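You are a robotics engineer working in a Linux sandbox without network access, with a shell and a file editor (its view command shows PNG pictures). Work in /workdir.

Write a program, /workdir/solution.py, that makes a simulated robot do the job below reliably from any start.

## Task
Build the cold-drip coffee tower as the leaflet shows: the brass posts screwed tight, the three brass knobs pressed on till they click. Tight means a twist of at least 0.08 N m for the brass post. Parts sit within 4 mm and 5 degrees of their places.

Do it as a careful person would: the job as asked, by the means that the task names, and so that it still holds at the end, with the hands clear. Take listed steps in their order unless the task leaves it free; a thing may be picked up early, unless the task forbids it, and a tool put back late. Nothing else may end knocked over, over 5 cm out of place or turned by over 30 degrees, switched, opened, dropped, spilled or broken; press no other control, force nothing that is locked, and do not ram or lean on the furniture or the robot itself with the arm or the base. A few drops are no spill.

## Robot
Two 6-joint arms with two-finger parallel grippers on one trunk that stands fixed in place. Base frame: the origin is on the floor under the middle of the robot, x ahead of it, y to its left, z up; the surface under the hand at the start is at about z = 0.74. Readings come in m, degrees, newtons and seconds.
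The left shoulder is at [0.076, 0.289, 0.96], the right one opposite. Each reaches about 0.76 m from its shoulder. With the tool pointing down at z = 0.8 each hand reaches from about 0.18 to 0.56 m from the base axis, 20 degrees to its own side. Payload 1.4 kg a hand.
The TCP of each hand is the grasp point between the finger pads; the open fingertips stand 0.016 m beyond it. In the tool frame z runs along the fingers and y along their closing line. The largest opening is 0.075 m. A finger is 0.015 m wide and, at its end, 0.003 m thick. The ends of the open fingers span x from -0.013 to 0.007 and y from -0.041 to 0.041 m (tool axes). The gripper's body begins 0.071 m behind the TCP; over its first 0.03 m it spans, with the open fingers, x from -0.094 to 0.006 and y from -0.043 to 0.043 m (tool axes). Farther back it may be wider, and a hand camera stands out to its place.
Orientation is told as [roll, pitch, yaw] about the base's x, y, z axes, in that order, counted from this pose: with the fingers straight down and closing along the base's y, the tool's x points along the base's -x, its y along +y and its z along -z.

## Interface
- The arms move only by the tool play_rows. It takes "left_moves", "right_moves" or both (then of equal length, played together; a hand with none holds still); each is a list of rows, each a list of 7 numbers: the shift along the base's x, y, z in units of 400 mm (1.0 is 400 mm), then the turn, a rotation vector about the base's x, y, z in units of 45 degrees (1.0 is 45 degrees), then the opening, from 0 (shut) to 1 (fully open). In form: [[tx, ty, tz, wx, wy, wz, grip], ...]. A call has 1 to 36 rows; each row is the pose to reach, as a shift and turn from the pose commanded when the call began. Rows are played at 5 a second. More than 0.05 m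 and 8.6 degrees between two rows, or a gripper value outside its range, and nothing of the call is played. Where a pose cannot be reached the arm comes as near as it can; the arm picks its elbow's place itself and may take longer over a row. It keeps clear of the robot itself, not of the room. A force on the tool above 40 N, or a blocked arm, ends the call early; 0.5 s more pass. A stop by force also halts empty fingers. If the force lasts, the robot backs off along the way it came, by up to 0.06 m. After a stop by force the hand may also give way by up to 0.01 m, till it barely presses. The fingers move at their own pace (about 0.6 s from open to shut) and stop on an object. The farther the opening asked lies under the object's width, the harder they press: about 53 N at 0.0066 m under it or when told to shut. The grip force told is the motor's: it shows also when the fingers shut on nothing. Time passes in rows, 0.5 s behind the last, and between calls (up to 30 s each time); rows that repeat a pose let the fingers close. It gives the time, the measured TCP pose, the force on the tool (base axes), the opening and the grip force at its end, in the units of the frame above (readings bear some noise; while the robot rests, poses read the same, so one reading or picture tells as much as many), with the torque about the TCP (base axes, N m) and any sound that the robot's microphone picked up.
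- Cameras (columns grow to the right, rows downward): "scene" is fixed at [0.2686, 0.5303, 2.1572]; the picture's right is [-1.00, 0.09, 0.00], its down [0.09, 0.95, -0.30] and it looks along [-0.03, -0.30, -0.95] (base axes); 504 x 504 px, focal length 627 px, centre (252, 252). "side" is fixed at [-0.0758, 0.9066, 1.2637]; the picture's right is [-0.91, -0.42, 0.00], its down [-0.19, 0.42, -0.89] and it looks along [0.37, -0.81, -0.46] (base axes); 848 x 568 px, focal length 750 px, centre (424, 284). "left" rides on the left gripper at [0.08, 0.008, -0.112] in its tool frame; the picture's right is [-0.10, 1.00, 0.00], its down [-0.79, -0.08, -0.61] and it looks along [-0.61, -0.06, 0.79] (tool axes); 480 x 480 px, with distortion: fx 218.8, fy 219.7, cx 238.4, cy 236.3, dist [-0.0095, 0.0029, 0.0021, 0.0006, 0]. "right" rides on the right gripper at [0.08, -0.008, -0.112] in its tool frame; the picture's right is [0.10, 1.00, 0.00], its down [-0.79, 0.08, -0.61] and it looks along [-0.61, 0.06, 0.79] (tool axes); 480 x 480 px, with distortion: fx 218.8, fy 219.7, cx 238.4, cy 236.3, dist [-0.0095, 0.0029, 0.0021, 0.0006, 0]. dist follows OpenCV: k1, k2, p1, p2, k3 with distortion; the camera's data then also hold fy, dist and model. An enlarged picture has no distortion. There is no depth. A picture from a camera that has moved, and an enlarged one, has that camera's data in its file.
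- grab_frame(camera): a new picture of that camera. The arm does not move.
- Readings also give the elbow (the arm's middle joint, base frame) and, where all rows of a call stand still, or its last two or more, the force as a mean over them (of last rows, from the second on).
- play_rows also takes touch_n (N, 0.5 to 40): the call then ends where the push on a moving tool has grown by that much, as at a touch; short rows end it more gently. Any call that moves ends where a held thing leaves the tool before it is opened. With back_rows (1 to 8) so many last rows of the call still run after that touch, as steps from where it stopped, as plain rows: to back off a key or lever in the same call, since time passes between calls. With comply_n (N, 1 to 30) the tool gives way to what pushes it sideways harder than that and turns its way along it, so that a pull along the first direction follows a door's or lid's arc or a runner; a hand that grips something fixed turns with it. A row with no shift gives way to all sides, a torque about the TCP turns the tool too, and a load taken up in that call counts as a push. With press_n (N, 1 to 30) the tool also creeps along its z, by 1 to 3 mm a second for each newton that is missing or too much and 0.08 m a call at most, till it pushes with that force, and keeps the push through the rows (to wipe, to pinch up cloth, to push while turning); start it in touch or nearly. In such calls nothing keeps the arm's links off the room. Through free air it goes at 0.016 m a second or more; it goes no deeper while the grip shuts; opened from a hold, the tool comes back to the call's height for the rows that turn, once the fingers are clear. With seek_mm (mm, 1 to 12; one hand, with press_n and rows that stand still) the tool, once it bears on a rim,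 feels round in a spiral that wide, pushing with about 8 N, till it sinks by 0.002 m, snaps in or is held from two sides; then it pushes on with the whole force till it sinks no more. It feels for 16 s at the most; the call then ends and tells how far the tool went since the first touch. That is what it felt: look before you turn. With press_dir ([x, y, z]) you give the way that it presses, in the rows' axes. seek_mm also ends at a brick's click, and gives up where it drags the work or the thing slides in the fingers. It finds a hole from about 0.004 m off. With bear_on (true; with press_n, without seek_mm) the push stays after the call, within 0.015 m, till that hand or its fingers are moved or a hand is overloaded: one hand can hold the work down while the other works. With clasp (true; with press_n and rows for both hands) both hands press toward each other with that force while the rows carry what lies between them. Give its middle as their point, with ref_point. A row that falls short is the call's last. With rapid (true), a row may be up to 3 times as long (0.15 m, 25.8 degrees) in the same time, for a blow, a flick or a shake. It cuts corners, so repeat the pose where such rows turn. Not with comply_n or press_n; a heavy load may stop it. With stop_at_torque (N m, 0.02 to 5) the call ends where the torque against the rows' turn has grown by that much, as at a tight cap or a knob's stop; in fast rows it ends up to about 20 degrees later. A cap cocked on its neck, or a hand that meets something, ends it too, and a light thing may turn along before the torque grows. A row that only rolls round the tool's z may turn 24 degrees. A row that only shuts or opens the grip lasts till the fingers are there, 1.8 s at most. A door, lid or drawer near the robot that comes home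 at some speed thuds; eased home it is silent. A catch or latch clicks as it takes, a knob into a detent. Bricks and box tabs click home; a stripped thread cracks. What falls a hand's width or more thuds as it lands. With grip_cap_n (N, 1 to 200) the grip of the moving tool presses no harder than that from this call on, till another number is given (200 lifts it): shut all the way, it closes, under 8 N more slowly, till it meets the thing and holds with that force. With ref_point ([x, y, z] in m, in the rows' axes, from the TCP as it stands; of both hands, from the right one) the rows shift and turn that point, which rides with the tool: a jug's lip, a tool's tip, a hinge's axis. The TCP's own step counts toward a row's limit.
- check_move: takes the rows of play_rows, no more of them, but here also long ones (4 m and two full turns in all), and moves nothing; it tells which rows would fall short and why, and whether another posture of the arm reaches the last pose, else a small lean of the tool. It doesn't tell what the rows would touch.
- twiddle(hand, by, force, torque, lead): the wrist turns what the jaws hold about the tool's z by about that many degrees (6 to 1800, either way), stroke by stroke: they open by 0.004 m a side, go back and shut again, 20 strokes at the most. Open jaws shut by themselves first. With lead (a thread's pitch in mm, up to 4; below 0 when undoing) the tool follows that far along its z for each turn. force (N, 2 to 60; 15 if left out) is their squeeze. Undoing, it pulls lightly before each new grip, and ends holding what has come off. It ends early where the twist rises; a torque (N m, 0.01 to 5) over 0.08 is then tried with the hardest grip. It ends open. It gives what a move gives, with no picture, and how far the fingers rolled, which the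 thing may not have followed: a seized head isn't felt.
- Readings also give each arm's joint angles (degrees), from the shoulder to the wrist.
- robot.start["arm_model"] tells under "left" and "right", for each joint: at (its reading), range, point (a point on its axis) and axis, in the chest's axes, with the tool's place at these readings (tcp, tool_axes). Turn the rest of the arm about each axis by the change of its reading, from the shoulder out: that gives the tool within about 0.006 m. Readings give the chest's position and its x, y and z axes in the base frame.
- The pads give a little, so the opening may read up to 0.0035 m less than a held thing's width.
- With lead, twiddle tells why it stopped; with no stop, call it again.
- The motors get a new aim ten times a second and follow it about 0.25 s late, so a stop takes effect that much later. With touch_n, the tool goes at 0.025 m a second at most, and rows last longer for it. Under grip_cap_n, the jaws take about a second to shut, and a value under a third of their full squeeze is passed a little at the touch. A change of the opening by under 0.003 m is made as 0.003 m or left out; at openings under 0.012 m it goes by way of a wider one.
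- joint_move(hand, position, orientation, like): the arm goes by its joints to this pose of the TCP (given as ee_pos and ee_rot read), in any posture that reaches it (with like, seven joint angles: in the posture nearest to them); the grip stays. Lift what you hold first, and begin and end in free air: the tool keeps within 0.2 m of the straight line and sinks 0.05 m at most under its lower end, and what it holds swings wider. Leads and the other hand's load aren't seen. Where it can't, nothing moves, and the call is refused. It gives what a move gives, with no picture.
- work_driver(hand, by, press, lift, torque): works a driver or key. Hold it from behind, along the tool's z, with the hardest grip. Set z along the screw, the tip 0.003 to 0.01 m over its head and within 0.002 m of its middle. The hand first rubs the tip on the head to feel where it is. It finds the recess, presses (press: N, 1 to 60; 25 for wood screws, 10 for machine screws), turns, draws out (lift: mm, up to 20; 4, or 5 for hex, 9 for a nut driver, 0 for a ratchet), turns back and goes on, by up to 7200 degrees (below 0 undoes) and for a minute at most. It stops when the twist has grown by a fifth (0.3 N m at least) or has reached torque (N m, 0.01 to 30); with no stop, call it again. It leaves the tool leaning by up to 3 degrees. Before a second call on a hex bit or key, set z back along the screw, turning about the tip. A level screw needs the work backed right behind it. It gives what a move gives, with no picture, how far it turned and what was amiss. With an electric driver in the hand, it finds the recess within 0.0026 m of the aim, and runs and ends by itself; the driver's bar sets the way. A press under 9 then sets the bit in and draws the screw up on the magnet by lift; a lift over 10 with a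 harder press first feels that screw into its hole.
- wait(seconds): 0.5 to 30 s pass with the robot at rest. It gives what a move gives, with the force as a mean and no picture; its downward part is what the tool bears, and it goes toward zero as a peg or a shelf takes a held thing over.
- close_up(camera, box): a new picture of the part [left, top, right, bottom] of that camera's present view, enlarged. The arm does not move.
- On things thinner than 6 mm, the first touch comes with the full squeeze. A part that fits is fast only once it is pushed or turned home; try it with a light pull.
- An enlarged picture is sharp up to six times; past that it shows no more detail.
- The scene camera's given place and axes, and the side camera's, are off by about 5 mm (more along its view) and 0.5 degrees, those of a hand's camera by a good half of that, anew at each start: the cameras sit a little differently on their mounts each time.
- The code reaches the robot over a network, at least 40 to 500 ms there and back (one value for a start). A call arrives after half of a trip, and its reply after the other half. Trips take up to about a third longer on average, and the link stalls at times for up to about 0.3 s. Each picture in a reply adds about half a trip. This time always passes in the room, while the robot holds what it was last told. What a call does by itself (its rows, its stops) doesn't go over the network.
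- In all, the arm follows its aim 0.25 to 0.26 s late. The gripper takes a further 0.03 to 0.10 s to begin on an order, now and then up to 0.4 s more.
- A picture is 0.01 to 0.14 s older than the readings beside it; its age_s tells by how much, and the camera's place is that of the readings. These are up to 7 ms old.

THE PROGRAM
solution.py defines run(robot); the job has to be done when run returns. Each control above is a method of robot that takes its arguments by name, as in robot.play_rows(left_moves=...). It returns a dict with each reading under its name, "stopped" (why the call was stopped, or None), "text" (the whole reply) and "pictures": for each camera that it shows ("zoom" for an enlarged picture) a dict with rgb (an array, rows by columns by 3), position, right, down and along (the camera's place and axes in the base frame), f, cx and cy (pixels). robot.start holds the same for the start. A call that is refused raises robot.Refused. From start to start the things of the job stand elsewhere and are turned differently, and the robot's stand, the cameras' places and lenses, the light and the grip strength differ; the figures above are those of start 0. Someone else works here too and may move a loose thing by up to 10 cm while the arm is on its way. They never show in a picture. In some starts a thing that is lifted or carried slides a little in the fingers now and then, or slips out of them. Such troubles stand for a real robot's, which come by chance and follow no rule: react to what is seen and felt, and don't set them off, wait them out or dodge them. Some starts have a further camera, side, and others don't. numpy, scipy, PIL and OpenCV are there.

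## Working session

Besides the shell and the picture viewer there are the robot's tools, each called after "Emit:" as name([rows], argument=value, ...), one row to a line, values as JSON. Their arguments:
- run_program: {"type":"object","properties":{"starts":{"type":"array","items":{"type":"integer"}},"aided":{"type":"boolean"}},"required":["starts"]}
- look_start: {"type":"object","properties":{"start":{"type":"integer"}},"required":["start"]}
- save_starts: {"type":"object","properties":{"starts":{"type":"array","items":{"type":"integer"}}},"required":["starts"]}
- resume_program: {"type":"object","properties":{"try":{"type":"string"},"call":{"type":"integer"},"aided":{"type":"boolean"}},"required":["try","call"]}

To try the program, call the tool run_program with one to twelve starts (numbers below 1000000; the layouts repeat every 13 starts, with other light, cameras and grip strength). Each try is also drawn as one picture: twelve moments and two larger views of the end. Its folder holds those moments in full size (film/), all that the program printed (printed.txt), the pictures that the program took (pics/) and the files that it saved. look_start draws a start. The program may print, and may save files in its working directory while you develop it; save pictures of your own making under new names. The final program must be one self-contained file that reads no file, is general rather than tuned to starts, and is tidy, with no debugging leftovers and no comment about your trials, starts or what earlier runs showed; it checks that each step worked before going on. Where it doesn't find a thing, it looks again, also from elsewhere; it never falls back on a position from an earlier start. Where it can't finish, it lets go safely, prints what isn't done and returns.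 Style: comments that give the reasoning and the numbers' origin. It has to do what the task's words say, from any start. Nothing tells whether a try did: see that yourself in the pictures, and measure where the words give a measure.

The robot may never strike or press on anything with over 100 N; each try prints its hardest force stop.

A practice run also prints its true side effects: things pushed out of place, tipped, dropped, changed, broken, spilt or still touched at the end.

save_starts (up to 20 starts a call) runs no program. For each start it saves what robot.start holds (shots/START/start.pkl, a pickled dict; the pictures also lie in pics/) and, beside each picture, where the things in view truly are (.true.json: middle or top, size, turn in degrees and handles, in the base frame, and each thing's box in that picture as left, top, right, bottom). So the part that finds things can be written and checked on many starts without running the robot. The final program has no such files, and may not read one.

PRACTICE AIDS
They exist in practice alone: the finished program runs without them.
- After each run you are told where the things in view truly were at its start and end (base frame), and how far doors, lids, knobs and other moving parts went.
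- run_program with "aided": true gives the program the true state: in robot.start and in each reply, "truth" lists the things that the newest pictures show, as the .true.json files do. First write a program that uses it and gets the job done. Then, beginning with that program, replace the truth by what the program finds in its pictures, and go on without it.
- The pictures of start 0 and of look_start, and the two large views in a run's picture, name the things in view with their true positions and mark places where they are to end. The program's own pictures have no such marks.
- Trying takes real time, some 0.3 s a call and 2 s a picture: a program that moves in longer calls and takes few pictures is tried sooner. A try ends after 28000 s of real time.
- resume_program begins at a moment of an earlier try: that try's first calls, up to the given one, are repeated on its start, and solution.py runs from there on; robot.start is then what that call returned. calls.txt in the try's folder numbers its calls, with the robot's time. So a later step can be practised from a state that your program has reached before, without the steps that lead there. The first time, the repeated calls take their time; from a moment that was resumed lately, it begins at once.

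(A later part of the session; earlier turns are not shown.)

```bash
cd /workdir; cat src/e_room.py dev/hook.py dev/main.py dev/lg.sh
```

```text
# ---------------------------------------------------------------- free space

CELL, ORIGIN, CELLS = 2 * MM, np.array([-0.2, -0.8]), (560, 800)  # the map's grid
MARGINS = MM * np.array([0, 2, 4, 7, 10, 15, 22, 30])


def box(x, y, z, counts):
    """Points that fill a box given in mm."""
    return MM * np.stack(np.meshgrid(*map(np.linspace, *zip(x, y, z), counts)), -1).reshape(-1, 3)


def finger_points(opening):
    z = np.linspace(FINGER[0, 0] + 2.5 * MM, FINGER[-1, 0], 12)
    far, thick = (np.interp(-z, -FINGER[:, 0], FINGER[:, k]) for k in (1, 2))
    return np.vstack([np.c_[6.2 * MM + share * (far - 6.2 * MM), side * (opening / 2 + layer * thick), z]
                      for side in (-1, 1) for share in np.linspace(0, 1, 5) for layer in (0, 1 - 0.5 * share)])


# The rest of the hand in tool axes, from the robot's data and from pictures:
# its body, the wrist behind it, and the camera with its stalk.
HAND = np.vstack([box((-94, 8), (-45, 45), (-70, -100), (10, 9, 2)), box((-74, -14), (-30, 30), (-120, -200), (2, 4, 4)),
                  apply(pose((0.088, 0, -0.122), rot((0, -0.65, 0))), box((-14, 14), (-24, 24), (-14, 14), (3, 5, 3))),
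                  box((0, 60), (-8, 8), (-120, -120), (6, 2, 1))])
BALL = np.vstack([-UP, circle(1, 0, 8)[0], circle(0.7, -0.7, 6)[0]])  # lower half of a unit ball


def cell(points):
    index = np.rint((points[..., :2] - ORIGIN) / CELL).astype(int)
    return tuple(np.clip(index[..., k], 0, CELLS[k] - 1) for k in (0, 1))


def cell_points(stride=1):
    """The cells' middles on the table."""
    xy = ORIGIN + CELL * np.moveaxis(np.mgrid[:CELLS[0]:stride, :CELLS[1]:stride], 0, -1)
    return np.dstack([xy, np.full(xy.shape[:2], TABLE)])


def disc(radius):
    return cv2.getStructuringElement(cv2.MORPH_ELLIPSE, (2 * round(radius / CELL) + 1,) * 2)


def stand_heights(cameras, places):
    """Heights of the leaflet stands: wide colourless areas behind the parts' places
    where no picture shows wood.  None rises faster than 4 in 1 or above 0.29 m."""
    grid = cell_points(2)
    wood, pale = np.zeros((2, *grid.shape[:2]), bool)
    for sights in cameras:
        table = table_tint([view for view, _ in sights])
        for view, _ in sights:
            points = apply(inv(view.pose), grid)
            u = view.pixels(points)
            tint, seen = tints(view.colours(u), table), view.contains(u) & (grid[..., 0] > 0.3)
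            seen[seen] = view.uncovered(points[seen])
            wood |= seen & (likeness(tint, BARE) > 0.3)
            pale |= seen & (tint[..., 1] < -0.06) & (tint[..., 2] < -0.1)
    for x, y, _ in places:
        pale &= (grid[..., 0] > x) | (abs(grid[..., 1] - y) > 0.12)
    mask = cv2.medianBlur(cv2.resize(np.uint8(pale & ~wood), CELLS[::-1], interpolation=cv2.INTER_NEAREST), 7)
    _, labels, sizes, _ = cv2.connectedComponentsWithStats(mask)
    mask &= sizes[labels, cv2.CC_STAT_WIDTH] > 0.16 / CELL  # wider than any part
    mask = np.maximum.accumulate(mask, axis=0)  # what lies behind them is avoided, too
    mask = cv2.dilate(cv2.morphologyEx(mask, cv2.MORPH_OPEN, disc(0.04)), disc(4 * MM))
    return TABLE + np.minimum(4 * CELL * cv2.distanceTransform(mask, cv2.DIST_L2, 3), 0.29)


class Room:
    """How high things stand at each spot, and how far an arm keeps from them."""

    def __init__(self, ground, things):
        self.heights = heights = ground.astype(np.float32)
        grid = cell_points()
        for kind, T in things:
            reach = kind.radius + kind.height * np.sin(lean_of(T)) + CELL
            window = tuple(slice(a, b + 1) for a, b in zip(cell(T[:3, 3] - reach), cell(T[:3, 3] + reach)))
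            for planes in kind.bulk.solids:
                planes = planes @ inv(T)
                rise = np.where(abs(planes[:, 2]) < 1e-6, 1e-6, planes[:, 2])
                z = (CELL / 4 - grid[window][..., :2] @ planes[:, :2].T - planes[:, 3]) / rise
                top, bottom = z[..., rise > 0].min(-1), z[..., rise < 0].max(-1)
                heights[window] = np.maximum(heights[window], np.where(top > bottom, top, 0))
        self.grown = np.stack([cv2.dilate(heights, disc(margin)) for margin in MARGINS])

    def gap(self, points, support=0.0):
        """The widest margin that all points keep from what is higher than `support`;
        below 0 if one is inside something."""
        heights = self.grown[(slice(None), *cell(points))]
        above = np.where(heights > support + 2 * MM, points[..., 2] - heights, 1).min(-1)
        count = (np.moveaxis(above, 0, -1) > MARGINS).sum(-1)
        return np.where(count, MARGINS[count - 1], np.minimum(above[0], -MM))

    def clearance(self, arm, q, opening, support=0.0, load=np.zeros((0, 3))):
        """The gap for the arm at q; only the fingers may come close to `support`."""
        T, (_, axes, p) = arm.tool(q), arm.chain(q)
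        motor = p[..., 4, :] + 0.02 * arm.axes[4].sum() * axes[..., 4, :]
        links = np.stack([motor, p[..., 3, :], (2 * p[..., 3, :] + p[..., 2, :]) / 3], -2)
        links = (links[..., None, :] + 0.05 * BALL).reshape(*q.shape[:-1], -1, 3)
        return np.minimum(self.gap(apply(T, finger_points(opening)), support),
                          self.gap(np.concatenate([apply(T, np.vstack([HAND, load])), links], -2)))

    def ease(self, arm, tools, rise, opening, support):
        """The cost of working at these tool poses and up to `rise` above them:
        about 1 for an awkward pose, infinite for an impossible one."""
        q, slack = arm.solve(tools)
        slack = np.minimum(slack, arm.solve(raised(tools, rise))[1])
        cost, fit = np.full(slack.shape, np.inf), slack > 1.5 * DEG
        if fit.any():
            gap = self.clearance(arm, q[fit], opening, support)
            cost[fit] = (np.where(gap > 0, (6 * MM / (abs(gap) + MM)) ** 2, np.inf) + np.exp(1 - slack[fit] / (7 * DEG))
                         + 0.15 * norm((q[fit] - NEUTRAL)[:, 4:], axis=1) ** 2)
        return cost

    def route(self, arm, goal, opening, load):
        """Joint angles to pass on the way to `goal`: the shortest way that keeps
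        30 mm clear, over poses above and behind both ends; else the clearest."""
        def gap(a, b):
            count = 3 + int(abs(b - a).max() / (1.5 * DEG))
            return self.clearance(arm, np.linspace(a, b, count), opening, load=load).min()

        def exits(q):
            T = arm.tool(q)
            inward = -heading(arm.bearing(T[:3, 3]))
            shifts = [dz * UP + dr * inward for dz in (0.03, 0.06, 0.1, 0.15, 0.22) for dr in (0, 0.05, 0.11, 0.2)]
            options, slack = arm.solve(pose(shifts) @ T)
            own = gap(q, q)
            options = [(o, gap(q, o)) for o in options[slack > 0]]
            # Leaving an end costs nothing as long as the way is no tighter than the end itself.
            return [(q, 1.0)] + [(o, 1.0 if g >= min(own, 15 * MM) else g) for o, g in options]

        ways = [(a, b, min(ga, gb)) for (a, ga), (b, gb) in product(exits(arm.q), exits(goal))]
        ways.sort(key=lambda way: norm(np.diff([arm.q, way[0], way[1], goal], axis=0), axis=1).sum())
        best, widest = None, -np.inf
        for a, b, ends in ways:
            if ends > widest and min(gap(a, a), gap(b, b)) > widest and (found := min(ends, gap(a, b))) > widest:
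                best, widest = [a, b, goal], found
        return best, widest


# ---- development hooks (not part of the final program)
import pickle, time, os, functools, traceback, sys
np.set_printoptions(precision=2,suppress=True,linewidth=220,legacy='1.25')
U6=np.array([1e3]*3+[1/DEG]*3)
SHAPES={k:v.shape for k,v in KIT.items()}
_N=[0]; _R=[None]
def LOG(*a):
    r=_R[0]
    if r is None: return
    with open('log.txt','a') as f: print(f'[{r.n} {r.t:.0f}]',*a,file=f)
def STATUS(arm,tag=''):
    r=arm.reply; LOG(tag,'F',np.array(r.get(arm.side+'_mean force',r[arm.side+'_wrist_force'])),'M',arm.moment,'w %.1f g %.0f'%(arm.width*1e3,r[arm.side+'_grip_force']))
def overlay(view,items,k=1):
    im=cv2.resize(view.rgb[:,:,::-1],None,fx=k,fy=k,interpolation=cv2.INTER_CUBIC) if k!=1 else view.rgb[:,:,::-1].copy()
    for (shape,T,cover),col in zip(items,[(0,255,0),(255,0,255),(255,255,0),(0,0,255)]*9):
        P,W,u,n=view.edges(shape,T,cover)
        for p in u: cv2.circle(im,tuple(np.rint(((p+.5)*k-.5)*4).astype(int).tolist()),2,col,-1,cv2.LINE_AA,2)
    return im
def SNAP(view,items,name):
    if _R[0] is None: return
    os.makedirs('dbg',exist_ok=True); n=_R[0].n
    im=overlay(view,items); cv2.putText(im,f'{n} {name}',(3,14),0,.45,(0,0,255),1)
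    f=f'dbg/{n:04d}'
    while os.path.exists(f+'.jpg'): f+='b'
    cv2.imwrite(f+'.jpg',im)
    pickle.dump((view.pose,[(T,) for _,T,_ in items],name),open(f+'.pkl','wb'))
def DUMP(job,name,x): pickle.dump(x,open(name+'.pkl','wb'))
class Proxy:
    def __init__(s,robot,n=0): s.r=robot; s.n=n; s.start=robot.start; s.Refused=robot.Refused; s.t=robot.start['time']; _R[0]=s
    def __getattr__(s,k):
        f=getattr(s.r,k)
        def g(**kw):
            s.n+=1; r=f(**kw); s.t=r.get('time',s.t)
            if r.get('stopped'): LOG('!! STOPPED',r['stopped'][:90])
            if r.get('heard'): LOG('!! HEARD',r['heard'])
            return r
        return g
def _enc(x):
    if isinstance(x,Kind): return ('KIND',x.name)
    if isinstance(x,Part): return ('PART',x.kind.name,x.T,{k:v for k,v in x.__dict__.items() if k not in('kind','T')})
    if isinstance(x,(list,tuple)): return type(x)(map(_enc,x))
    return x
def _dec(x):
    if isinstance(x,tuple) and x and isinstance(x[0],str) and x[0]=='KIND': return KIT[x[1]]
    if isinstance(x,tuple) and x and isinstance(x[0],str) and x[0]=='PART':
        p=Part(KIT[x[1]],x[2]); p.__dict__.update(x[3]); return p
    if isinstance(x,(list,tuple)): return type(x)(map(_dec,x))
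    return x
def CHECKPOINT(job,name):
    if _R[0] is None: return
    st={k:_enc(v) for k,v in job.__dict__.items() if k in('base','built','loose','rack','shift','area')}; st['stands']=job.stands.astype(np.float16)
    arms=[{k:v for k,v in a.__dict__.items() if k not in('robot','reply','lens')} for a in job.arms]
    if not os.path.exists('first.pkl'): pickle.dump(job.robot.start,open('first.pkl','wb'))
    pickle.dump((job.robot.n,st,arms),open(f'ck{name}_{job.robot.n}.pkl','wb')); LOG('==== checkpoint',name)
def RESTORE(robot,path):
    n,st,arms=pickle.load(open(path,'rb')); first=pickle.load(open(os.path.dirname(path)+'/first.pkl','rb'))
    if robot is None:
        class p: pass
    else: p=Proxy(robot,n)
    p.start=first; job=Job(p)
    job.__dict__.update({k:_dec(v) for k,v in st.items()}); job.stands=job.stands.astype(float).round(3)
    for a,d in zip(job.arms,arms): a.__dict__.update(d)
    return job


def run(robot):
    ck=open('/workdir/dev/resume.txt').read().strip() if robot.start['time']>1 else None
    try:
        if ck: job=RESTORE(robot,ck)
        else:
            job=Job(Proxy(robot)); job.get_ready()
        job.build(); print('DONE',job.robot.t)
    except Exception as e:
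        LOG(traceback.format_exc()); print('FAILED at',len(job.built),repr(e)[:200])
#!/bin/bash
# lg.sh run [from-pattern]
grep -v "times; it has\|KEY stop\|\] found\|\] travel" /workdir/runs/$1/log.txt | cut -c1-${W:-190}
```

```bash
cd /workdir; sed -n 1,290p src/f_job.py
```

```text
# ------------------------------------------------------------------- the job

class Handling:
    """How a kind is held and where it goes.  In mm: its width between the pads,
    the opening to come with, the fingertips' heights over its underside, the
    height of its seat over the table, and how far above that it first meets the
    tower.  In N: the grip and its weight."""

    def __init__(self, width, opening, tips, seat, entry, grip, weight, rest=0):
        self.width, self.opening, self.seat, self.entry, self.rest = MM * np.array([width, opening, seat, entry, rest])
        self.tips, self.grip, self.weight = MM * np.array(tips), grip, weight
        self.release = self.width + 9 * MM


# Glass and thin plastic get a gentle grip, metal and wood the full one.
HANDLING = {KIT[name]: Handling(*figures) for name, figures in {
    "brass post": (15, 30, (52, 66), 18, 11, 200, 1.4, 4),
    "carafe": (58, 73, (33,), 18, 5, 28, 0.7),
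    "dark shelf": (22, 38, (2,), 108, 22, 200, 0.4),
    "cup": (56, 73, (30,), 100, 18, 28, 0.5),
    "screen": (13, 27, (7,), 136, 12, 200, 0.2),
    "black post": (15, 30, (36, 50), 118, 12, 200, 0.5),
    "pale shelf": (27, 42, (2,), 190, 18, 200, 0.4),
    "knob": (18, 33, (3,), 200, 8, 200, 0.3, 3),
    "tank": (58, 73, (52,), 182, 16, 28, 0.5),
    "lid": (18, 33, (16,), 253, 7, 200, 0.2)}.items()}
BASE, BRASS_POST, KNOB = KIT["base"], KIT["brass post"], KIT["knob"]
PAD = MM * np.array([-2, 0, 8])  # where the pads hold a part's axis, in tool axes
TILTS = DEG * np.arange(-22.5, 61, 7.5)
# Aims (outward, aside) for one go after the other.  A part that lands short slides outward and in.
SEARCH = MM * np.array([(-0.6, 0), (-0.6, 0), (-2.2, 0), (1, 0), (-1, 1.3), (-1, -1.3), (-3.5, 0), (2.5, 0),
                        (1, 1.3), (1, -1.3), (-2.5, 1.3), (-2.5, -1.3)])
YAWS, CORNER_TURNS = DEG * np.arange(0, 360, 10), DEG * np.arange(0, 360, 120)


class Part:
    def __init__(self, kind, T):
        self.kind, self.T = kind, T


def outline(kind, T, margin=0.0):
    """Points round a part."""
    return apply(T, np.vstack([circle(kind.radius + margin, z, 16)[0] for z in (-margin, kind.height + margin)]))


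def grasps(kind, tilt, tip):
    """Tool poses in the part's axes, in families whose members are alike by its symmetry."""
    lowest = max(apply(tool_pose((0, 0, 0), 0.0, tilt), finger_points(0) - PAD)[:, 2].min() * -1, 0)
    up = (tip + lowest) * UP
    if not kind.plate:
        return [tool_pose(up, YAWS, tilt) @ pose(-PAD)]
    # One finger goes into the shelf's hole, the other onto the middle of a side (45 mm out).
    sides = DEG * np.array([60, 180, 300])
    web = (45 * MM - HANDLING[kind].width / 2) * heading(sides) + up
    return [tool_pose(web, sides + way, tilt) @ pose(-PAD) for way in (90 * DEG, -90 * DEG)]


def rise_of(kind, tip):
    """How far the hand must go up for its fingertips to pass over the part."""
    return max(kind.height - tip, 0.01) + 0.015


class Job:
    def __init__(self, robot):
        self.robot = robot
        self.arms = [Arm(robot, "left"), Arm(robot, "right")]
        self.base = None  # the tower's pose
        self.built = [(BASE, np.zeros(3))]  # kinds and their places in the tower
        self.loose = []
        self.stands = np.full(CELLS, TABLE)
        self.rack = []  # where posts stood
        self.shift = np.zeros(3)  # of the robot in the scene camera's reckoning, which all poses share
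        self.area = None  # bounds of what is surely table
        self.held = None  # (part, its pose in tool axes)
        self.setbacks = 0
        self.last = None  # the arm that worked last

    # What stands where

    def things(self, without=None):
        tower = [] if self.base is None else [(kind, self.base @ pose(at)) for kind, at in self.built]
        return tower + [(part.kind, part.T) for part in self.loose if part is not without]

    def room(self, arm, without=None):
        ground = self.stands.astype(np.float32)

        def column(a, b, radius, top):
            patch = np.zeros(CELLS, np.float32)
            ends = (tuple(int(k) for k in cell(np.asarray(p) + self.shift)[::-1]) for p in (a, b))
            np.maximum(ground, cv2.line(patch, *ends, top, round(2 * radius / CELL)), out=ground)
        # The robot's platform and mast, measured in pictures; the shoulder; the parked other arm.
        (x, right), (_, left) = (cell(self.shift + (0.16, y, 0)) for y in (-0.435, 0.435))
        ground[:x, right:left] = 0.865
        other = self.arms[arm is self.arms[0]]
        column((0, 0, 0), (0, 0, 0), 0.04, 2.0)
        column(arm.shoulder, arm.shoulder, 0.06, 1.0)
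        column(other.shoulder, self.parking(other)[:3, 3], 0.06, 2.0)
        for spot in self.rack:
            column(spot - self.shift, spot - self.shift, 0.034, TABLE + RACK_TOP + 0.01)
        return Room(ground, self.things(without))

    def tower_shape(self):
        shape = Shape()
        for kind, at in self.built:
            shape.add(kind.shape, at)
        return shape

    # Getting about

    def parking(self, arm):
        """Out to the side, clear of the other arm and of the scene camera's view."""
        side = np.sign(arm.shoulder[1]) * 80 * DEG
        return tool_pose(arm.shoulder + 0.2 * heading(side) + 0.99 * UP, side, 0.0)

    def park(self, arm):
        if norm(arm.tool()[:3, 3] - self.parking(arm)[:3, 3]) > 0.05:
            self.travel(arm, self.parking(arm), alone=False)

    def travel(self, arm, goal, opening=None, alone=True):
        """Go to a pose over and round what stands in the way."""
        if alone:
            self.park(self.arms[arm is self.arms[0]])
        q, slack = arm.solve(goal)
        part, H = self.held if self.held and alone else (None, None)
        load = np.zeros((0, 3)) if part is None else outline(part.kind, H)
        way, gap = self.room(arm, part).route(arm, q, max(arm.width, opening or 0), load)
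        LOG('travel', arm.side, goal[:3, 3] * 1e3, 'gap', gap * 1e3, 'slack', slack / DEG)
        if slack < -DEG or gap < 0:
            raise Trouble(f"the {arm.side} hand has no clear way to {goal[:3, 3].round(2)}")
        path = [arm.q]
        for q in way:
            # Each leg starts and ends gently, as the soft joints would cut a fast corner.
            length = max(norm(arm.tool(q)[:3, 3] - arm.tool(path[-1])[:3, 3]) / 0.03, abs(q - path[-1]).max() / (6 * DEG))
            if length > 0.01:
                share = (1 - np.cos(np.linspace(0, np.pi, 4 + int(1.2 * length))[1:])) / 2
                path += list(path[-1] + np.outer(share, q - path[-1]))
        if len(path) > 1 and not arm.trace(path[1:], opening):
            raise Trouble(f"the {arm.side} arm stopped: {arm.reply['stopped']}")

    # Looking round

    def scene_sights(self):
        """Enlarged pictures of the table, each with the patches to search in it."""
        for arm in self.arms:
            self.park(arm)
        lens, sights = View(self.robot.start["pictures"]["scene"]), []
        for patches in PATCHES.reshape(2, 2, 4, 2, 3).swapaxes(1, 2).reshape(8, 4, 3):
            points = apply(inv(lens.pose), patches.mean(0) + box((-180, 180), (-180, 180), (0, 100), (2, 2, 2)))
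            patches = patches[lens.uncovered(apply(inv(lens.pose), patches))]
            if len(patches):
                reply = self.robot.close_up(camera="scene", box=frame(lens, points))
                sights.append((View(reply["pictures"]["zoom"]), patches))
        return sights

    def hand_sights(self, arm):
        """The same from two high poses of a hand, for its half of the table."""
        sights, side = [], np.sign(arm.shoulder[1])
        patches = PATCHES[side * PATCHES[:, 1] > -0.1]
        outer = side * patches[:, 1] > 0.3
        for bearing, group in ((25 * side * DEG, patches[outer]), (-35 * side * DEG, patches[~outer])):
            self.travel(arm, tool_pose(arm.shoulder + 0.28 * heading(bearing) + 1.09 * UP, bearing, 28 * DEG), FULL)
            for patch in group:
                sights.append((arm.look(patch + box((-100, 100), (-100, 100), (0, 90), (2, 2, 2))), patch[None]))
        self.park(arm)
        return sights

    def sort_out(self, cameras, wanted):
        """Bring the wanted kinds' places up to date from the cameras' sights."""
        self.loose = [part for part in self.loose if part.kind not in wanted]
        taken = self.things()
        trials = [trial for sights in cameras for trial in detect(sights, wanted, taken)]
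        for kind, T in choose(trials, wanted, taken, 0.33):
            LOG('found', kind.name, T[:3, 3] * 1e3, [(round(t[0], 2), t[3].pose[2, 3] < 1.3) for t in trials if t[1] is T])
            if kind is BASE:
                self.base = T
            else:
                self.loose.append(Part(kind, T))

    def lacking(self):
        """How many of each kind are not in the tower yet."""
        counts = {kind: kind.count - sum(other is kind for other, _ in self.built) for kind in KIT.values()}
        return {kind: count for kind, count in counts.items() if count}

    def calibrate(self, arm):
        """Learn the arm's errors from pictures of the base, taken in postures that differ widely."""
        sightings, fingers, room = [], None, self.room(arm)
        for yaw, tilt, distance in ((0, 15, 0.27), (-50, 5, 0.24), (50, 5, 0.24), (25, 32, 0.22), (-25, 32, 0.3),
                                    (0, 0, 0.2), (-65, 20, 0.22), (65, 20, 0.22), (0, 45, 0.24)):
            # The base shows 23 degrees above the picture's middle, clear of the fingers.
            more, back = (grid.ravel() for grid in np.mgrid[0:31:10, 0:0.17:0.02])
            camera = tool_pose(self.base[:3, 3], arm.bearing(self.base[:3, 3]) + yaw * DEG, (tilt + more) * DEG)
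            camera = camera @ pose(rotation=arm.mount[:3, :3]) @ pose(np.outer(distance + back, (0, 0.39, -0.92)))
            tools = camera @ inv(arm.mount)
            q, slack = arm.solve(tools)
            good = (slack > 3 * DEG) & (room.clearance(arm, q, FULL) > 0.025) & (tools[:, 2, 3] > 0.87)
            if not good.any():
                continue
            self.travel(arm, tools[good.argmax()], FULL)
            if fingers is None:
                view, shape = arm.look(apply(arm.tool(), [(0, -0.06, 0.02), (0, 0.06, -0.03)])), finger_shape(arm.width)
                view.cover, shape.solids = [], []
                fingers = view.find(shape, inv(arm.mount), 8 * MM, np.diag(np.repeat([3 * MM, 0.2 * DEG], 3)))
            doubt = 1.0 if len(sightings) < 3 else 0.3
            view = arm.look(outline(BASE, self.base, 0.04 * doubt))
            fit = view.find(BASE.shape, inv(view.pose) @ self.base, 0.05 * doubt,
                            doubt * np.diag(np.repeat([0.015, 3 * DEG], 3)), self.cover(view, tower=False), count=5)
            if fit.score > 0.55:
                sightings.append((arm.q + arm.play, fit, self.base))
                misfit = arm.calibrate(sightings, fingers)
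        if len(sightings) < 4:
            raise Trouble(f"the {arm.side} hand's camera does not find the base")
        LOG('calibrated', arm.side, misfit, arm.errors[:3] * 1e3, arm.errors[3:9] / DEG, arm.errors[9:15] * U6, arm.errors[15:])
        q = np.array([sighting[0] for sighting in sightings])
        return (arm.tool(q) - arm.chain(q)[0])[:, :3, 3].mean(0)

    def get_ready(self):
        for arm in self.arms:
            arm.jump(arm.solve(self.parking(arm))[0])
        scene = self.scene_sights()
        self.sort_out([scene], {BASE: 1, **self.lacking()})
        if self.base is None:
            raise Trouble("the base is not to be seen")
        # The readings are right on average, so their mean error is the scene camera's.
        self.shift = np.mean([self.calibrate(arm) for arm in self.arms], axis=0) * (1, 1, 0)
        cameras = [self.scene_sights(), *map(self.hand_sights, self.arms)]
        self.sort_out(cameras, self.lacking())
        self.stands = stand_heights(cameras, [T[:3, 3] for _, T in self.things()])
        self.rack = [part.T[:3, 3] for part in self.loose if part.kind.floor > TABLE]
        self.area = ConvexHull([T[:2, 3] for _, T in self.things()]).equations
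        DUMP(self, 'cams', [[(v.rgb, v.focal, v.centre, v.pose, p) for v, p in c] for c in cameras])

    def cover(self, view, without=None, tower=True):
        """The things that may hide others in a picture, in camera axes."""
        things = self.things(without)[0 if tower else len(self.built):]
        return [(kind.bulk, inv(view.pose) @ T) for kind, T in things if apart(T, view.pose) < 0.4]

    def locate(self, arm, part, reach=0.012):
        """A loose part's pose as the hand's camera sees it now, or None."""
        view, kind = arm.look(outline(part.kind, part.T, reach)), part.kind
        cover = self.cover(view, part)
        fit = view.find(kind.shape, inv(view.pose) @ part.T, reach, leeway_of(kind, reach, 1.5 * MM), cover)
        SNAP(view, [(kind.shape, fit.T, cover)], f'locate {kind.name} {fit.score:.2f}')
        LOG('locate', kind.name, round(fit.score, 2), fit.count, offset(part.T, view.pose @ fit.T) * U6)
        return levelled(view.pose @ fit.T) if fit.score > 0.35 else None

    def sight_tower(self, arm, at, others=()):
        """Fit the tower, and the held part with it, in one picture round the height `at`."""
        points = apply(self.base, np.vstack([circle(0.08, z, 12)[0] for z in (at[2] - 0.02, at[2] + 0.02)]))
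        if self.held:
            part, H = self.held
            points = np.vstack([points, outline(part.kind, arm.tool() @ H)])
        view = arm.look(points)
        cover, shape = self.cover(view, self.held and part, tower=False), self.tower_shape()
        cover += [(kind.bulk, inv(view.pose) @ T) for kind, T in others]
        shown = []
        if self.held:
            kind = part.kind
            leeway = np.array([2 * MM, 2 * MM, 1.5 * MM, 1.5 * DEG, 1.5 * DEG, 1.5 * DEG if kind.plate else 1e-4])
            fit = view.find(kind.shape, inv(arm.mount) @ H, 6 * MM, leeway)
            LOG('  held', kind.name, round(fit.score, 2), fit.count, offset(H, arm.mount @ fit.T) * U6)
            self.held = part, arm.mount @ fit.T
            cover.append((kind.bulk, fit.T))
            shown.append((kind.shape, fit.T, ()))
        fit = view.find(shape, inv(view.pose) @ self.base, 8 * MM, leeway_of(BASE, 5 * MM, lean=0.4 * DEG), cover)
        SNAP(view, [(shape, fit.T, cover)] + shown, f'tower {fit.score:.2f}')
        LOG('  tower', round(fit.score, 2), fit.count, offset(self.base, view.pose @ fit.T) * U6)
        if fit.score < 0.35:
            raise Trouble("the tower is not where it was")
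        self.base = levelled(view.pose @ fit.T, TABLE)
        return view, view.pose @ fit.T

    # Planning

    def approach(self, kind, tip):
        """How far above its seat a part is brought in; the carafe comes down between the posts."""
        return 0.13 if kind.name == "carafe" else max(HANDLING[kind].entry + 0.02, rise_of(kind, tip))

    def options(self, part):
        """All ways to take a part: (cost, arm, room, fingertips' height, family of grasps, its easiest)."""
        kind, handling, found = part.kind, HANDLING[part.kind], []
        for arm in self.arms:
            room = self.room(arm, part)
            for tilt, tip in product(TILTS, handling.tips):
                for family in grasps(kind, tilt, tip):
                    cost = room.ease(arm, part.T @ family, rise_of(kind, tip), handling.opening, part.T[2, 3])
                    cost += (tilt / (45 * DEG) - 0.3) ** 2
                    found.append((cost.min(), arm, room, tip, family, family[cost.argmin()]))
        return found
```

```bash
cd /workdir; sed -n 290,540p src/f_job.py
```

```text
        return found

    def plan(self, part, seat):
        """The easiest way to bring a part toward `seat`: (cost, arm, grasp in the part's
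        axes, fingertips' height, a spot to put it down and take it anew, or None)."""
        kind, handling, options = part.kind, HANDLING[part.kind], self.options(part)
        support = seat[2, 3] + handling.entry * (not kind.plate)
        puts = [room.ease(arm, seat @ family, self.approach(kind, tip), handling.release, support).min()
                for _, arm, room, tip, family, _ in options]
        plans = [(take + put, arm, grasp, tip, None) for (take, arm, _, tip, _, grasp), put in zip(options, puts)]
        if min(plan[0] for plan in plans) > 2 and len(spots := self.free_spots(part)):
            there = [room.ease(arm, spots[:, None] @ family, rise_of(kind, tip), handling.opening, TABLE).min(1)
                     if min(take, put) < 4 else np.full(len(spots), np.inf)
                     for (take, arm, room, tip, family, _), put in zip(options, puts)]
            onward = np.min([cost + put for cost, put in zip(there, puts)], axis=0) + 1.5  # for the extra handling
            plans += [(take + min(cost + onward), arm, grasp, tip, spots[np.argmin(cost + onward)])
                      for (take, arm, _, tip, _, grasp), cost in zip(options, there)]
        return min(plans, key=lambda plan: plan[0])

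    def free_spots(self, part):
        """Poses on bare table, well apart, amid the places where the parts stood."""
        grid = cell_points(5).reshape(-1, 3)
        grid = grid[(grid[:, :2] @ self.area[:, :2].T + self.area[:, 2]).max(1) < -part.kind.radius / 2]
        bare = np.uint8(self.room(self.arms[0], part).heights < TABLE + MM)
        free = CELL * cv2.distanceTransform(bare, cv2.DIST_L2, 3)[cell(grid)] - part.kind.radius
        spots = []
        while len(spots) < 14 and free.max() > 0.015:
            spots.append(grid[free.argmax()])
            free[norm(grid - spots[-1], axis=1) < 0.06] = 0
        return upright(np.reshape(spots, (-1, 3)), yaw_of(part.T))

    # Handling

    def pick(self, part, seat):
        kind, handling = part.kind, HANDLING[part.kind]
        for _ in range(4):
            cost, *how = self.plan(part, seat)
            if cost == np.inf:
                raise Trouble(f"no grasp of the {kind.name} suits both its places")
            arm, grasp, tip, spot = how
            LOG('PICK', kind.name, arm.side, 'cost %.2f tilt %.0f tip %.0f' % (cost, lean_of(grasp @ pose(rotation=DOWN)) / DEG, tip * 1e3), part.T[:3, 3] * 1e3)
            rise = rise_of(kind, tip)
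            self.travel(arm, raised(part.T @ grasp, rise), handling.opening)
            T = self.locate(arm, part)
            if T is None:
                raise Lost(f"the {kind.name} is not where it was")
            moved, part.T = apart(T, part.T), levelled(T, part.T[2, 3])
            if moved < 8 * MM:
                break
        goal = T @ grasp
        arm.settle(raised(goal, rise), PAD, 1.5 * MM, tries=3)
        arm.move(goal, 0.06)
        LOG('  settle', arm.settle(goal, PAD, 1.0 * MM, height=0.7, tries=6) * 1e3)
        arm.grip(0, grip_cap_n=handling.grip)
        STATUS(arm, '  gripped')
        if abs(arm.width - handling.width) > 5 * MM:
            raise Trouble(f"the fingers did not get the {kind.name}")
        # The closing pads bring the part to their middle.
        H = inv(arm.tool()) @ T
        H[1, 3] = inv(grasp)[1, 3]
        self.held, arm.load = (part, H), handling.weight
        arm.move(raised(arm.tool(), rise), 0.05)
        STATUS(arm, '  lifted')
        return arm, tip, spot

    def set_down(self, arm, tip, spot):
        part, H = self.held
        kind = part.kind
        spots = spot @ upright(yaw=CORNER_TURNS if kind.plate else YAWS)
        cost = self.room(arm, part).ease(arm, spots @ inv(H), rise_of(kind, tip), HANDLING[kind].release, TABLE)
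        part.T = spots[cost.argmin()]
        self.travel(arm, raised(part.T @ inv(H), rise_of(kind, tip)))
        arm.move(raised(part.T @ inv(H), 5 * MM), 0.06)
        arm.move(raised(part.T @ inv(H), -4 * MM), 0.02)
        self.let_go(arm, tip)

    def insert(self, arm, tip, at):
        """Bring the held part to its place `at` in the tower."""
        part, H = self.held
        kind, handling = part.kind, HANDLING[part.kind]
        turns = CORNER_TURNS if kind.plate else YAWS
        seats = self.base @ upright(at, turns)
        cost = self.room(arm, part).ease(arm, seats @ inv(H), self.approach(kind, tip), handling.release,
                                         seats[0, 2, 3] + handling.entry * (not kind.plate))
        if cost.min() == np.inf:
            raise Trouble(f"the {kind.name} cannot be set in as it is held")
        seat = upright(at, turns[cost.argmin()])
        self.travel(arm, raised(self.base @ seat @ inv(H), self.approach(kind, tip)))
        if kind.name == "carafe":
            self.sight_tower(arm, at + 0.1 * UP)
        arm.move(raised(self.base @ seat @ inv(self.held[1]), handling.entry + 7 * MM), 0.06)
        for out, side in SEARCH:
            _, tower = self.sight_tower(arm, at)
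            H = self.held[1]
            goal = tower @ seat @ inv(H)
            ahead = arm.bearing(goal[:3, 3])
            if self.lower(arm, pose(out * heading(ahead) + side * heading(ahead + 90 * DEG)) @ goal):
                return goal
            arm.move(raised(goal, handling.entry + 5 * MM), 0.04)
        raise Trouble(f"the {kind.name} does not go in")

    def lower(self, arm, goal):
        """One go at bringing the held part down to its seat.  The push stays at a few
        newtons: more would bend the wrist aside, drag the tower or turn the part in the pads."""
        part, H = self.held
        kind, handling, foot = part.kind, HANDLING[part.kind], H[:3, 3]

        def over():
            return apply(arm.tool(), foot) - apply(goal, foot)
        # It enters by the shoulder alone: one joint cannot stray from its arc.
        arc = arm.jacobian(arm.q, foot)[:3, 1]
        e = arm.settle(pose(3 * MM * arc / arc[2]) @ raised(goal, handling.entry), foot, lever=0.06 if kind.plate else 0.005, tries=8)
        before = over()
        turn = (handling.entry - 8 * MM - over()[2]) / arc[2]
        arm.trace(arm.q + np.outer((0.3, 0.55, 0.8, 1), turn * np.eye(6)[1]))
        LOG(f'  settle {e * 1e3:.1f} land', (before - arc / arc[2] * (before[2] - handling.entry)) * 1e3, 'dip', over() * 1e3)
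        while over()[2] > handling.rest + 1.5 * MM:
            here = over()
            entered = here[2] < handling.entry - 3 * MM
            arm.move(raised(pose(here * (1, 1, 0)) @ goal, max(here[2] - (8 if entered else 4) * MM, handling.rest - 2 * MM)), 0.015)
            step = over() - here
            STATUS(arm, f'   down {over() * 1e3}')
            if step[2] > -1.2 * MM or (not entered and norm(step[:2]) > 3 * MM):
                break
        return over()[2] < min(handling.rest + 3 * MM, handling.entry - 2.5 * MM)

    def press(self, arm, goal):
        q = arm.q
        for push in (8, 14, 20, 26, 32):
            arm.trace([q] * 2, push=push)
            STATUS(arm, f'  push {push} z {(arm.tool()[2, 3] - goal[2, 3]) * 1e3:.1f}')
            if "click" in arm.reply["text"]:
                break

    def let_go(self, arm, tip):
        part, _ = self.held
        arm.load, self.held = 0.0, None
        arm.grip(HANDLING[part.kind].release)
        arm.move(raised(arm.tool(), rise_of(part.kind, tip)), 0.06)

    def inspect(self, arm, kind, at):
        """The part's pose in the tower as the hand's camera sees it."""
        view, tower = self.sight_tower(arm, at + kind.height / 2 * UP, [(kind, self.base @ pose(at))])
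        cover = [(self.tower_shape(), inv(view.pose) @ tower)]
        fit = view.find(kind.shape, inv(view.pose) @ tower @ pose(at), 8 * MM, leeway_of(kind, 2 * MM, 3 * MM, 2 * DEG), cover)
        SNAP(view, [(kind.shape, fit.T, cover)], f'inspect {fit.score:.2f}')
        LOG('INSPECT', kind.name, round(fit.score, 2), fit.count, offset(tower @ pose(at), view.pose @ fit.T) * U6)

    def tighten(self, part, at):
        """Screw a standing brass post down, clockwise, stroke by stroke."""
        opening, options = HANDLING[BRASS_POST].opening, []
        for arm in self.arms:
            room, post = self.room(arm, part), levelled(self.base @ pose(at))
            post = upright(post[:3, 3], arm.bearing(post[:3, 3]) + np.pi)
            for tilt in TILTS:
                family = grasps(BRASS_POST, tilt, 0.062)[0]
                easy = room.ease(arm, post @ family, 0.065, opening, TABLE) < 2
                runs = np.flatnonzero(np.diff(np.r_[0, easy, 0])).reshape(-1, 2)
                options += [(min(b - a, 19) - 8 * abs(tilt - 10 * DEG) + (arm is self.last), arm, tilt, yaw_of(post) + YAWS[[b - 1, a]])
                            for a, b in runs if b - a > 3]
        if not options:
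            raise Trouble("neither hand can turn the brass post")
        _, arm, tilt, (first, last) = max(options, key=lambda option: option[0])
        LOG('TIGHTEN', arm.side, tilt / DEG, (first - last) / DEG)
        grasp, total = grasps(BRASS_POST, tilt, 0.062)[0][0], 0.0

        def at_post(tower, yaw):
            return upright(apply(tower, at + 2 * MM * UP), yaw) @ grasp
        self.travel(arm, raised(at_post(self.base, first), 0.065), opening)
        _, tower = self.sight_tower(arm, at + 0.03 * UP, [(BRASS_POST, self.base @ pose(at))])
        arm.settle(raised(at_post(tower, first), 0.065), PAD, 1.5 * MM, tries=3)
        arm.move(at_post(tower, first), 0.06)
        steps = np.linspace(0, last - first, 2 + int((first - last) / (7.5 * DEG)))[1:]
        tight = False
        while total < 2400 * DEG:
            _, tower = self.sight_tower(arm, at + 0.03 * UP, [(BRASS_POST, self.base @ pose(at))])
            arm.settle(at_post(tower, first), PAD, 1.0 * MM, tries=5)
            arm.grip(0, grip_cap_n=30)
            start, centre = arm.tool(), apply(arm.tool(), PAD)
            path = arm.solve(raised(turned(start, centre, steps), steps / (2 * np.pi) * MM))[0]
            arm.trace(path, push=1.0)
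            total += first - last
            STATUS(arm, f'  stroke {total / DEG:.0f} lag {(arm.command - arm.q) / DEG}')
            if arm.moment[2] > 0.13 or total > 1300 * DEG:
                arm.send([arm.command], grip_cap_n=45)
                arm.trace(arm.solve(turned(arm.tool(), centre, DEG * np.array([-2, -4])))[0], push=1.0)
                STATUS(arm, f'  proof lag {(arm.command - arm.q) / DEG}')
                tight = arm.moment[2] > 0.18
            arm.grip(opening)
            if tight:
                break
            arm.trace(arm.solve(at_post(tower, np.linspace(last, first, 2 + len(steps) // 2)[1:]))[0], rapid=True)
        arm.move(raised(arm.tool(), 0.065), 0.06)
        if not tight:
            raise Trouble("the brass post does not get tight")
        return arm

    def fit_part(self, kind, at):
        seat = self.base @ pose(at)
        parts = [part for part in self.loose if part.kind is kind]
        if not parts:
            raise Trouble(f"no {kind.name} is to be seen")
        part = min(parts, key=lambda part: self.plan(part, seat)[0])
        arm, tip, spot = self.pick(part, seat)
        while spot is not None:
            self.set_down(arm, tip, spot)
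            arm, tip, spot = self.pick(part, seat)
        goal = self.insert(arm, tip, at)
        if kind is KNOB:
            self.press(arm, goal)
        self.let_go(arm, tip)
        part.T, self.last = self.base @ pose(at), arm
        if kind is BRASS_POST:
            self.inspect(arm, kind, at)
            arm = self.tighten(part, at)
        self.loose.remove(part)
        self.inspect(arm, kind, at)
        self.built.append((kind, at))

    def build(self):
        for kind, handling in HANDLING.items():
            while kind in self.lacking():
                CHECKPOINT(self, f'{len(self.built):02d}')
                places = (CORNERS if kind.count > 1 else np.zeros((1, 3))) + handling.seat * UP
                places = [at for at in places if not any(other is kind and norm(at - used) < MM for other, used in self.built)]
                # The far corner first, so that the hand need not reach over a finished one.
                try:
                    self.fit_part(kind, max(places, key=lambda at: apply(self.base, at)[0]))
                except Lost as trouble:
                    LOG('!! LOST', trouble)
                    self.setbacks += 1
                    if self.setbacks > 4:
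                        raise
                    self.held = None
                    for arm in self.arms:
                        arm.load = 0.0
                    cameras = [self.scene_sights(), *map(self.hand_sights, self.arms)]
                    DUMP(self, f'cams{self.robot.n}', [[(v.rgb, v.focal, v.centre, v.pose, p) for v, p in c] for c in cameras])
                    self.sort_out(cameras, self.lacking())
        for arm in self.arms:
            self.park(arm)
```

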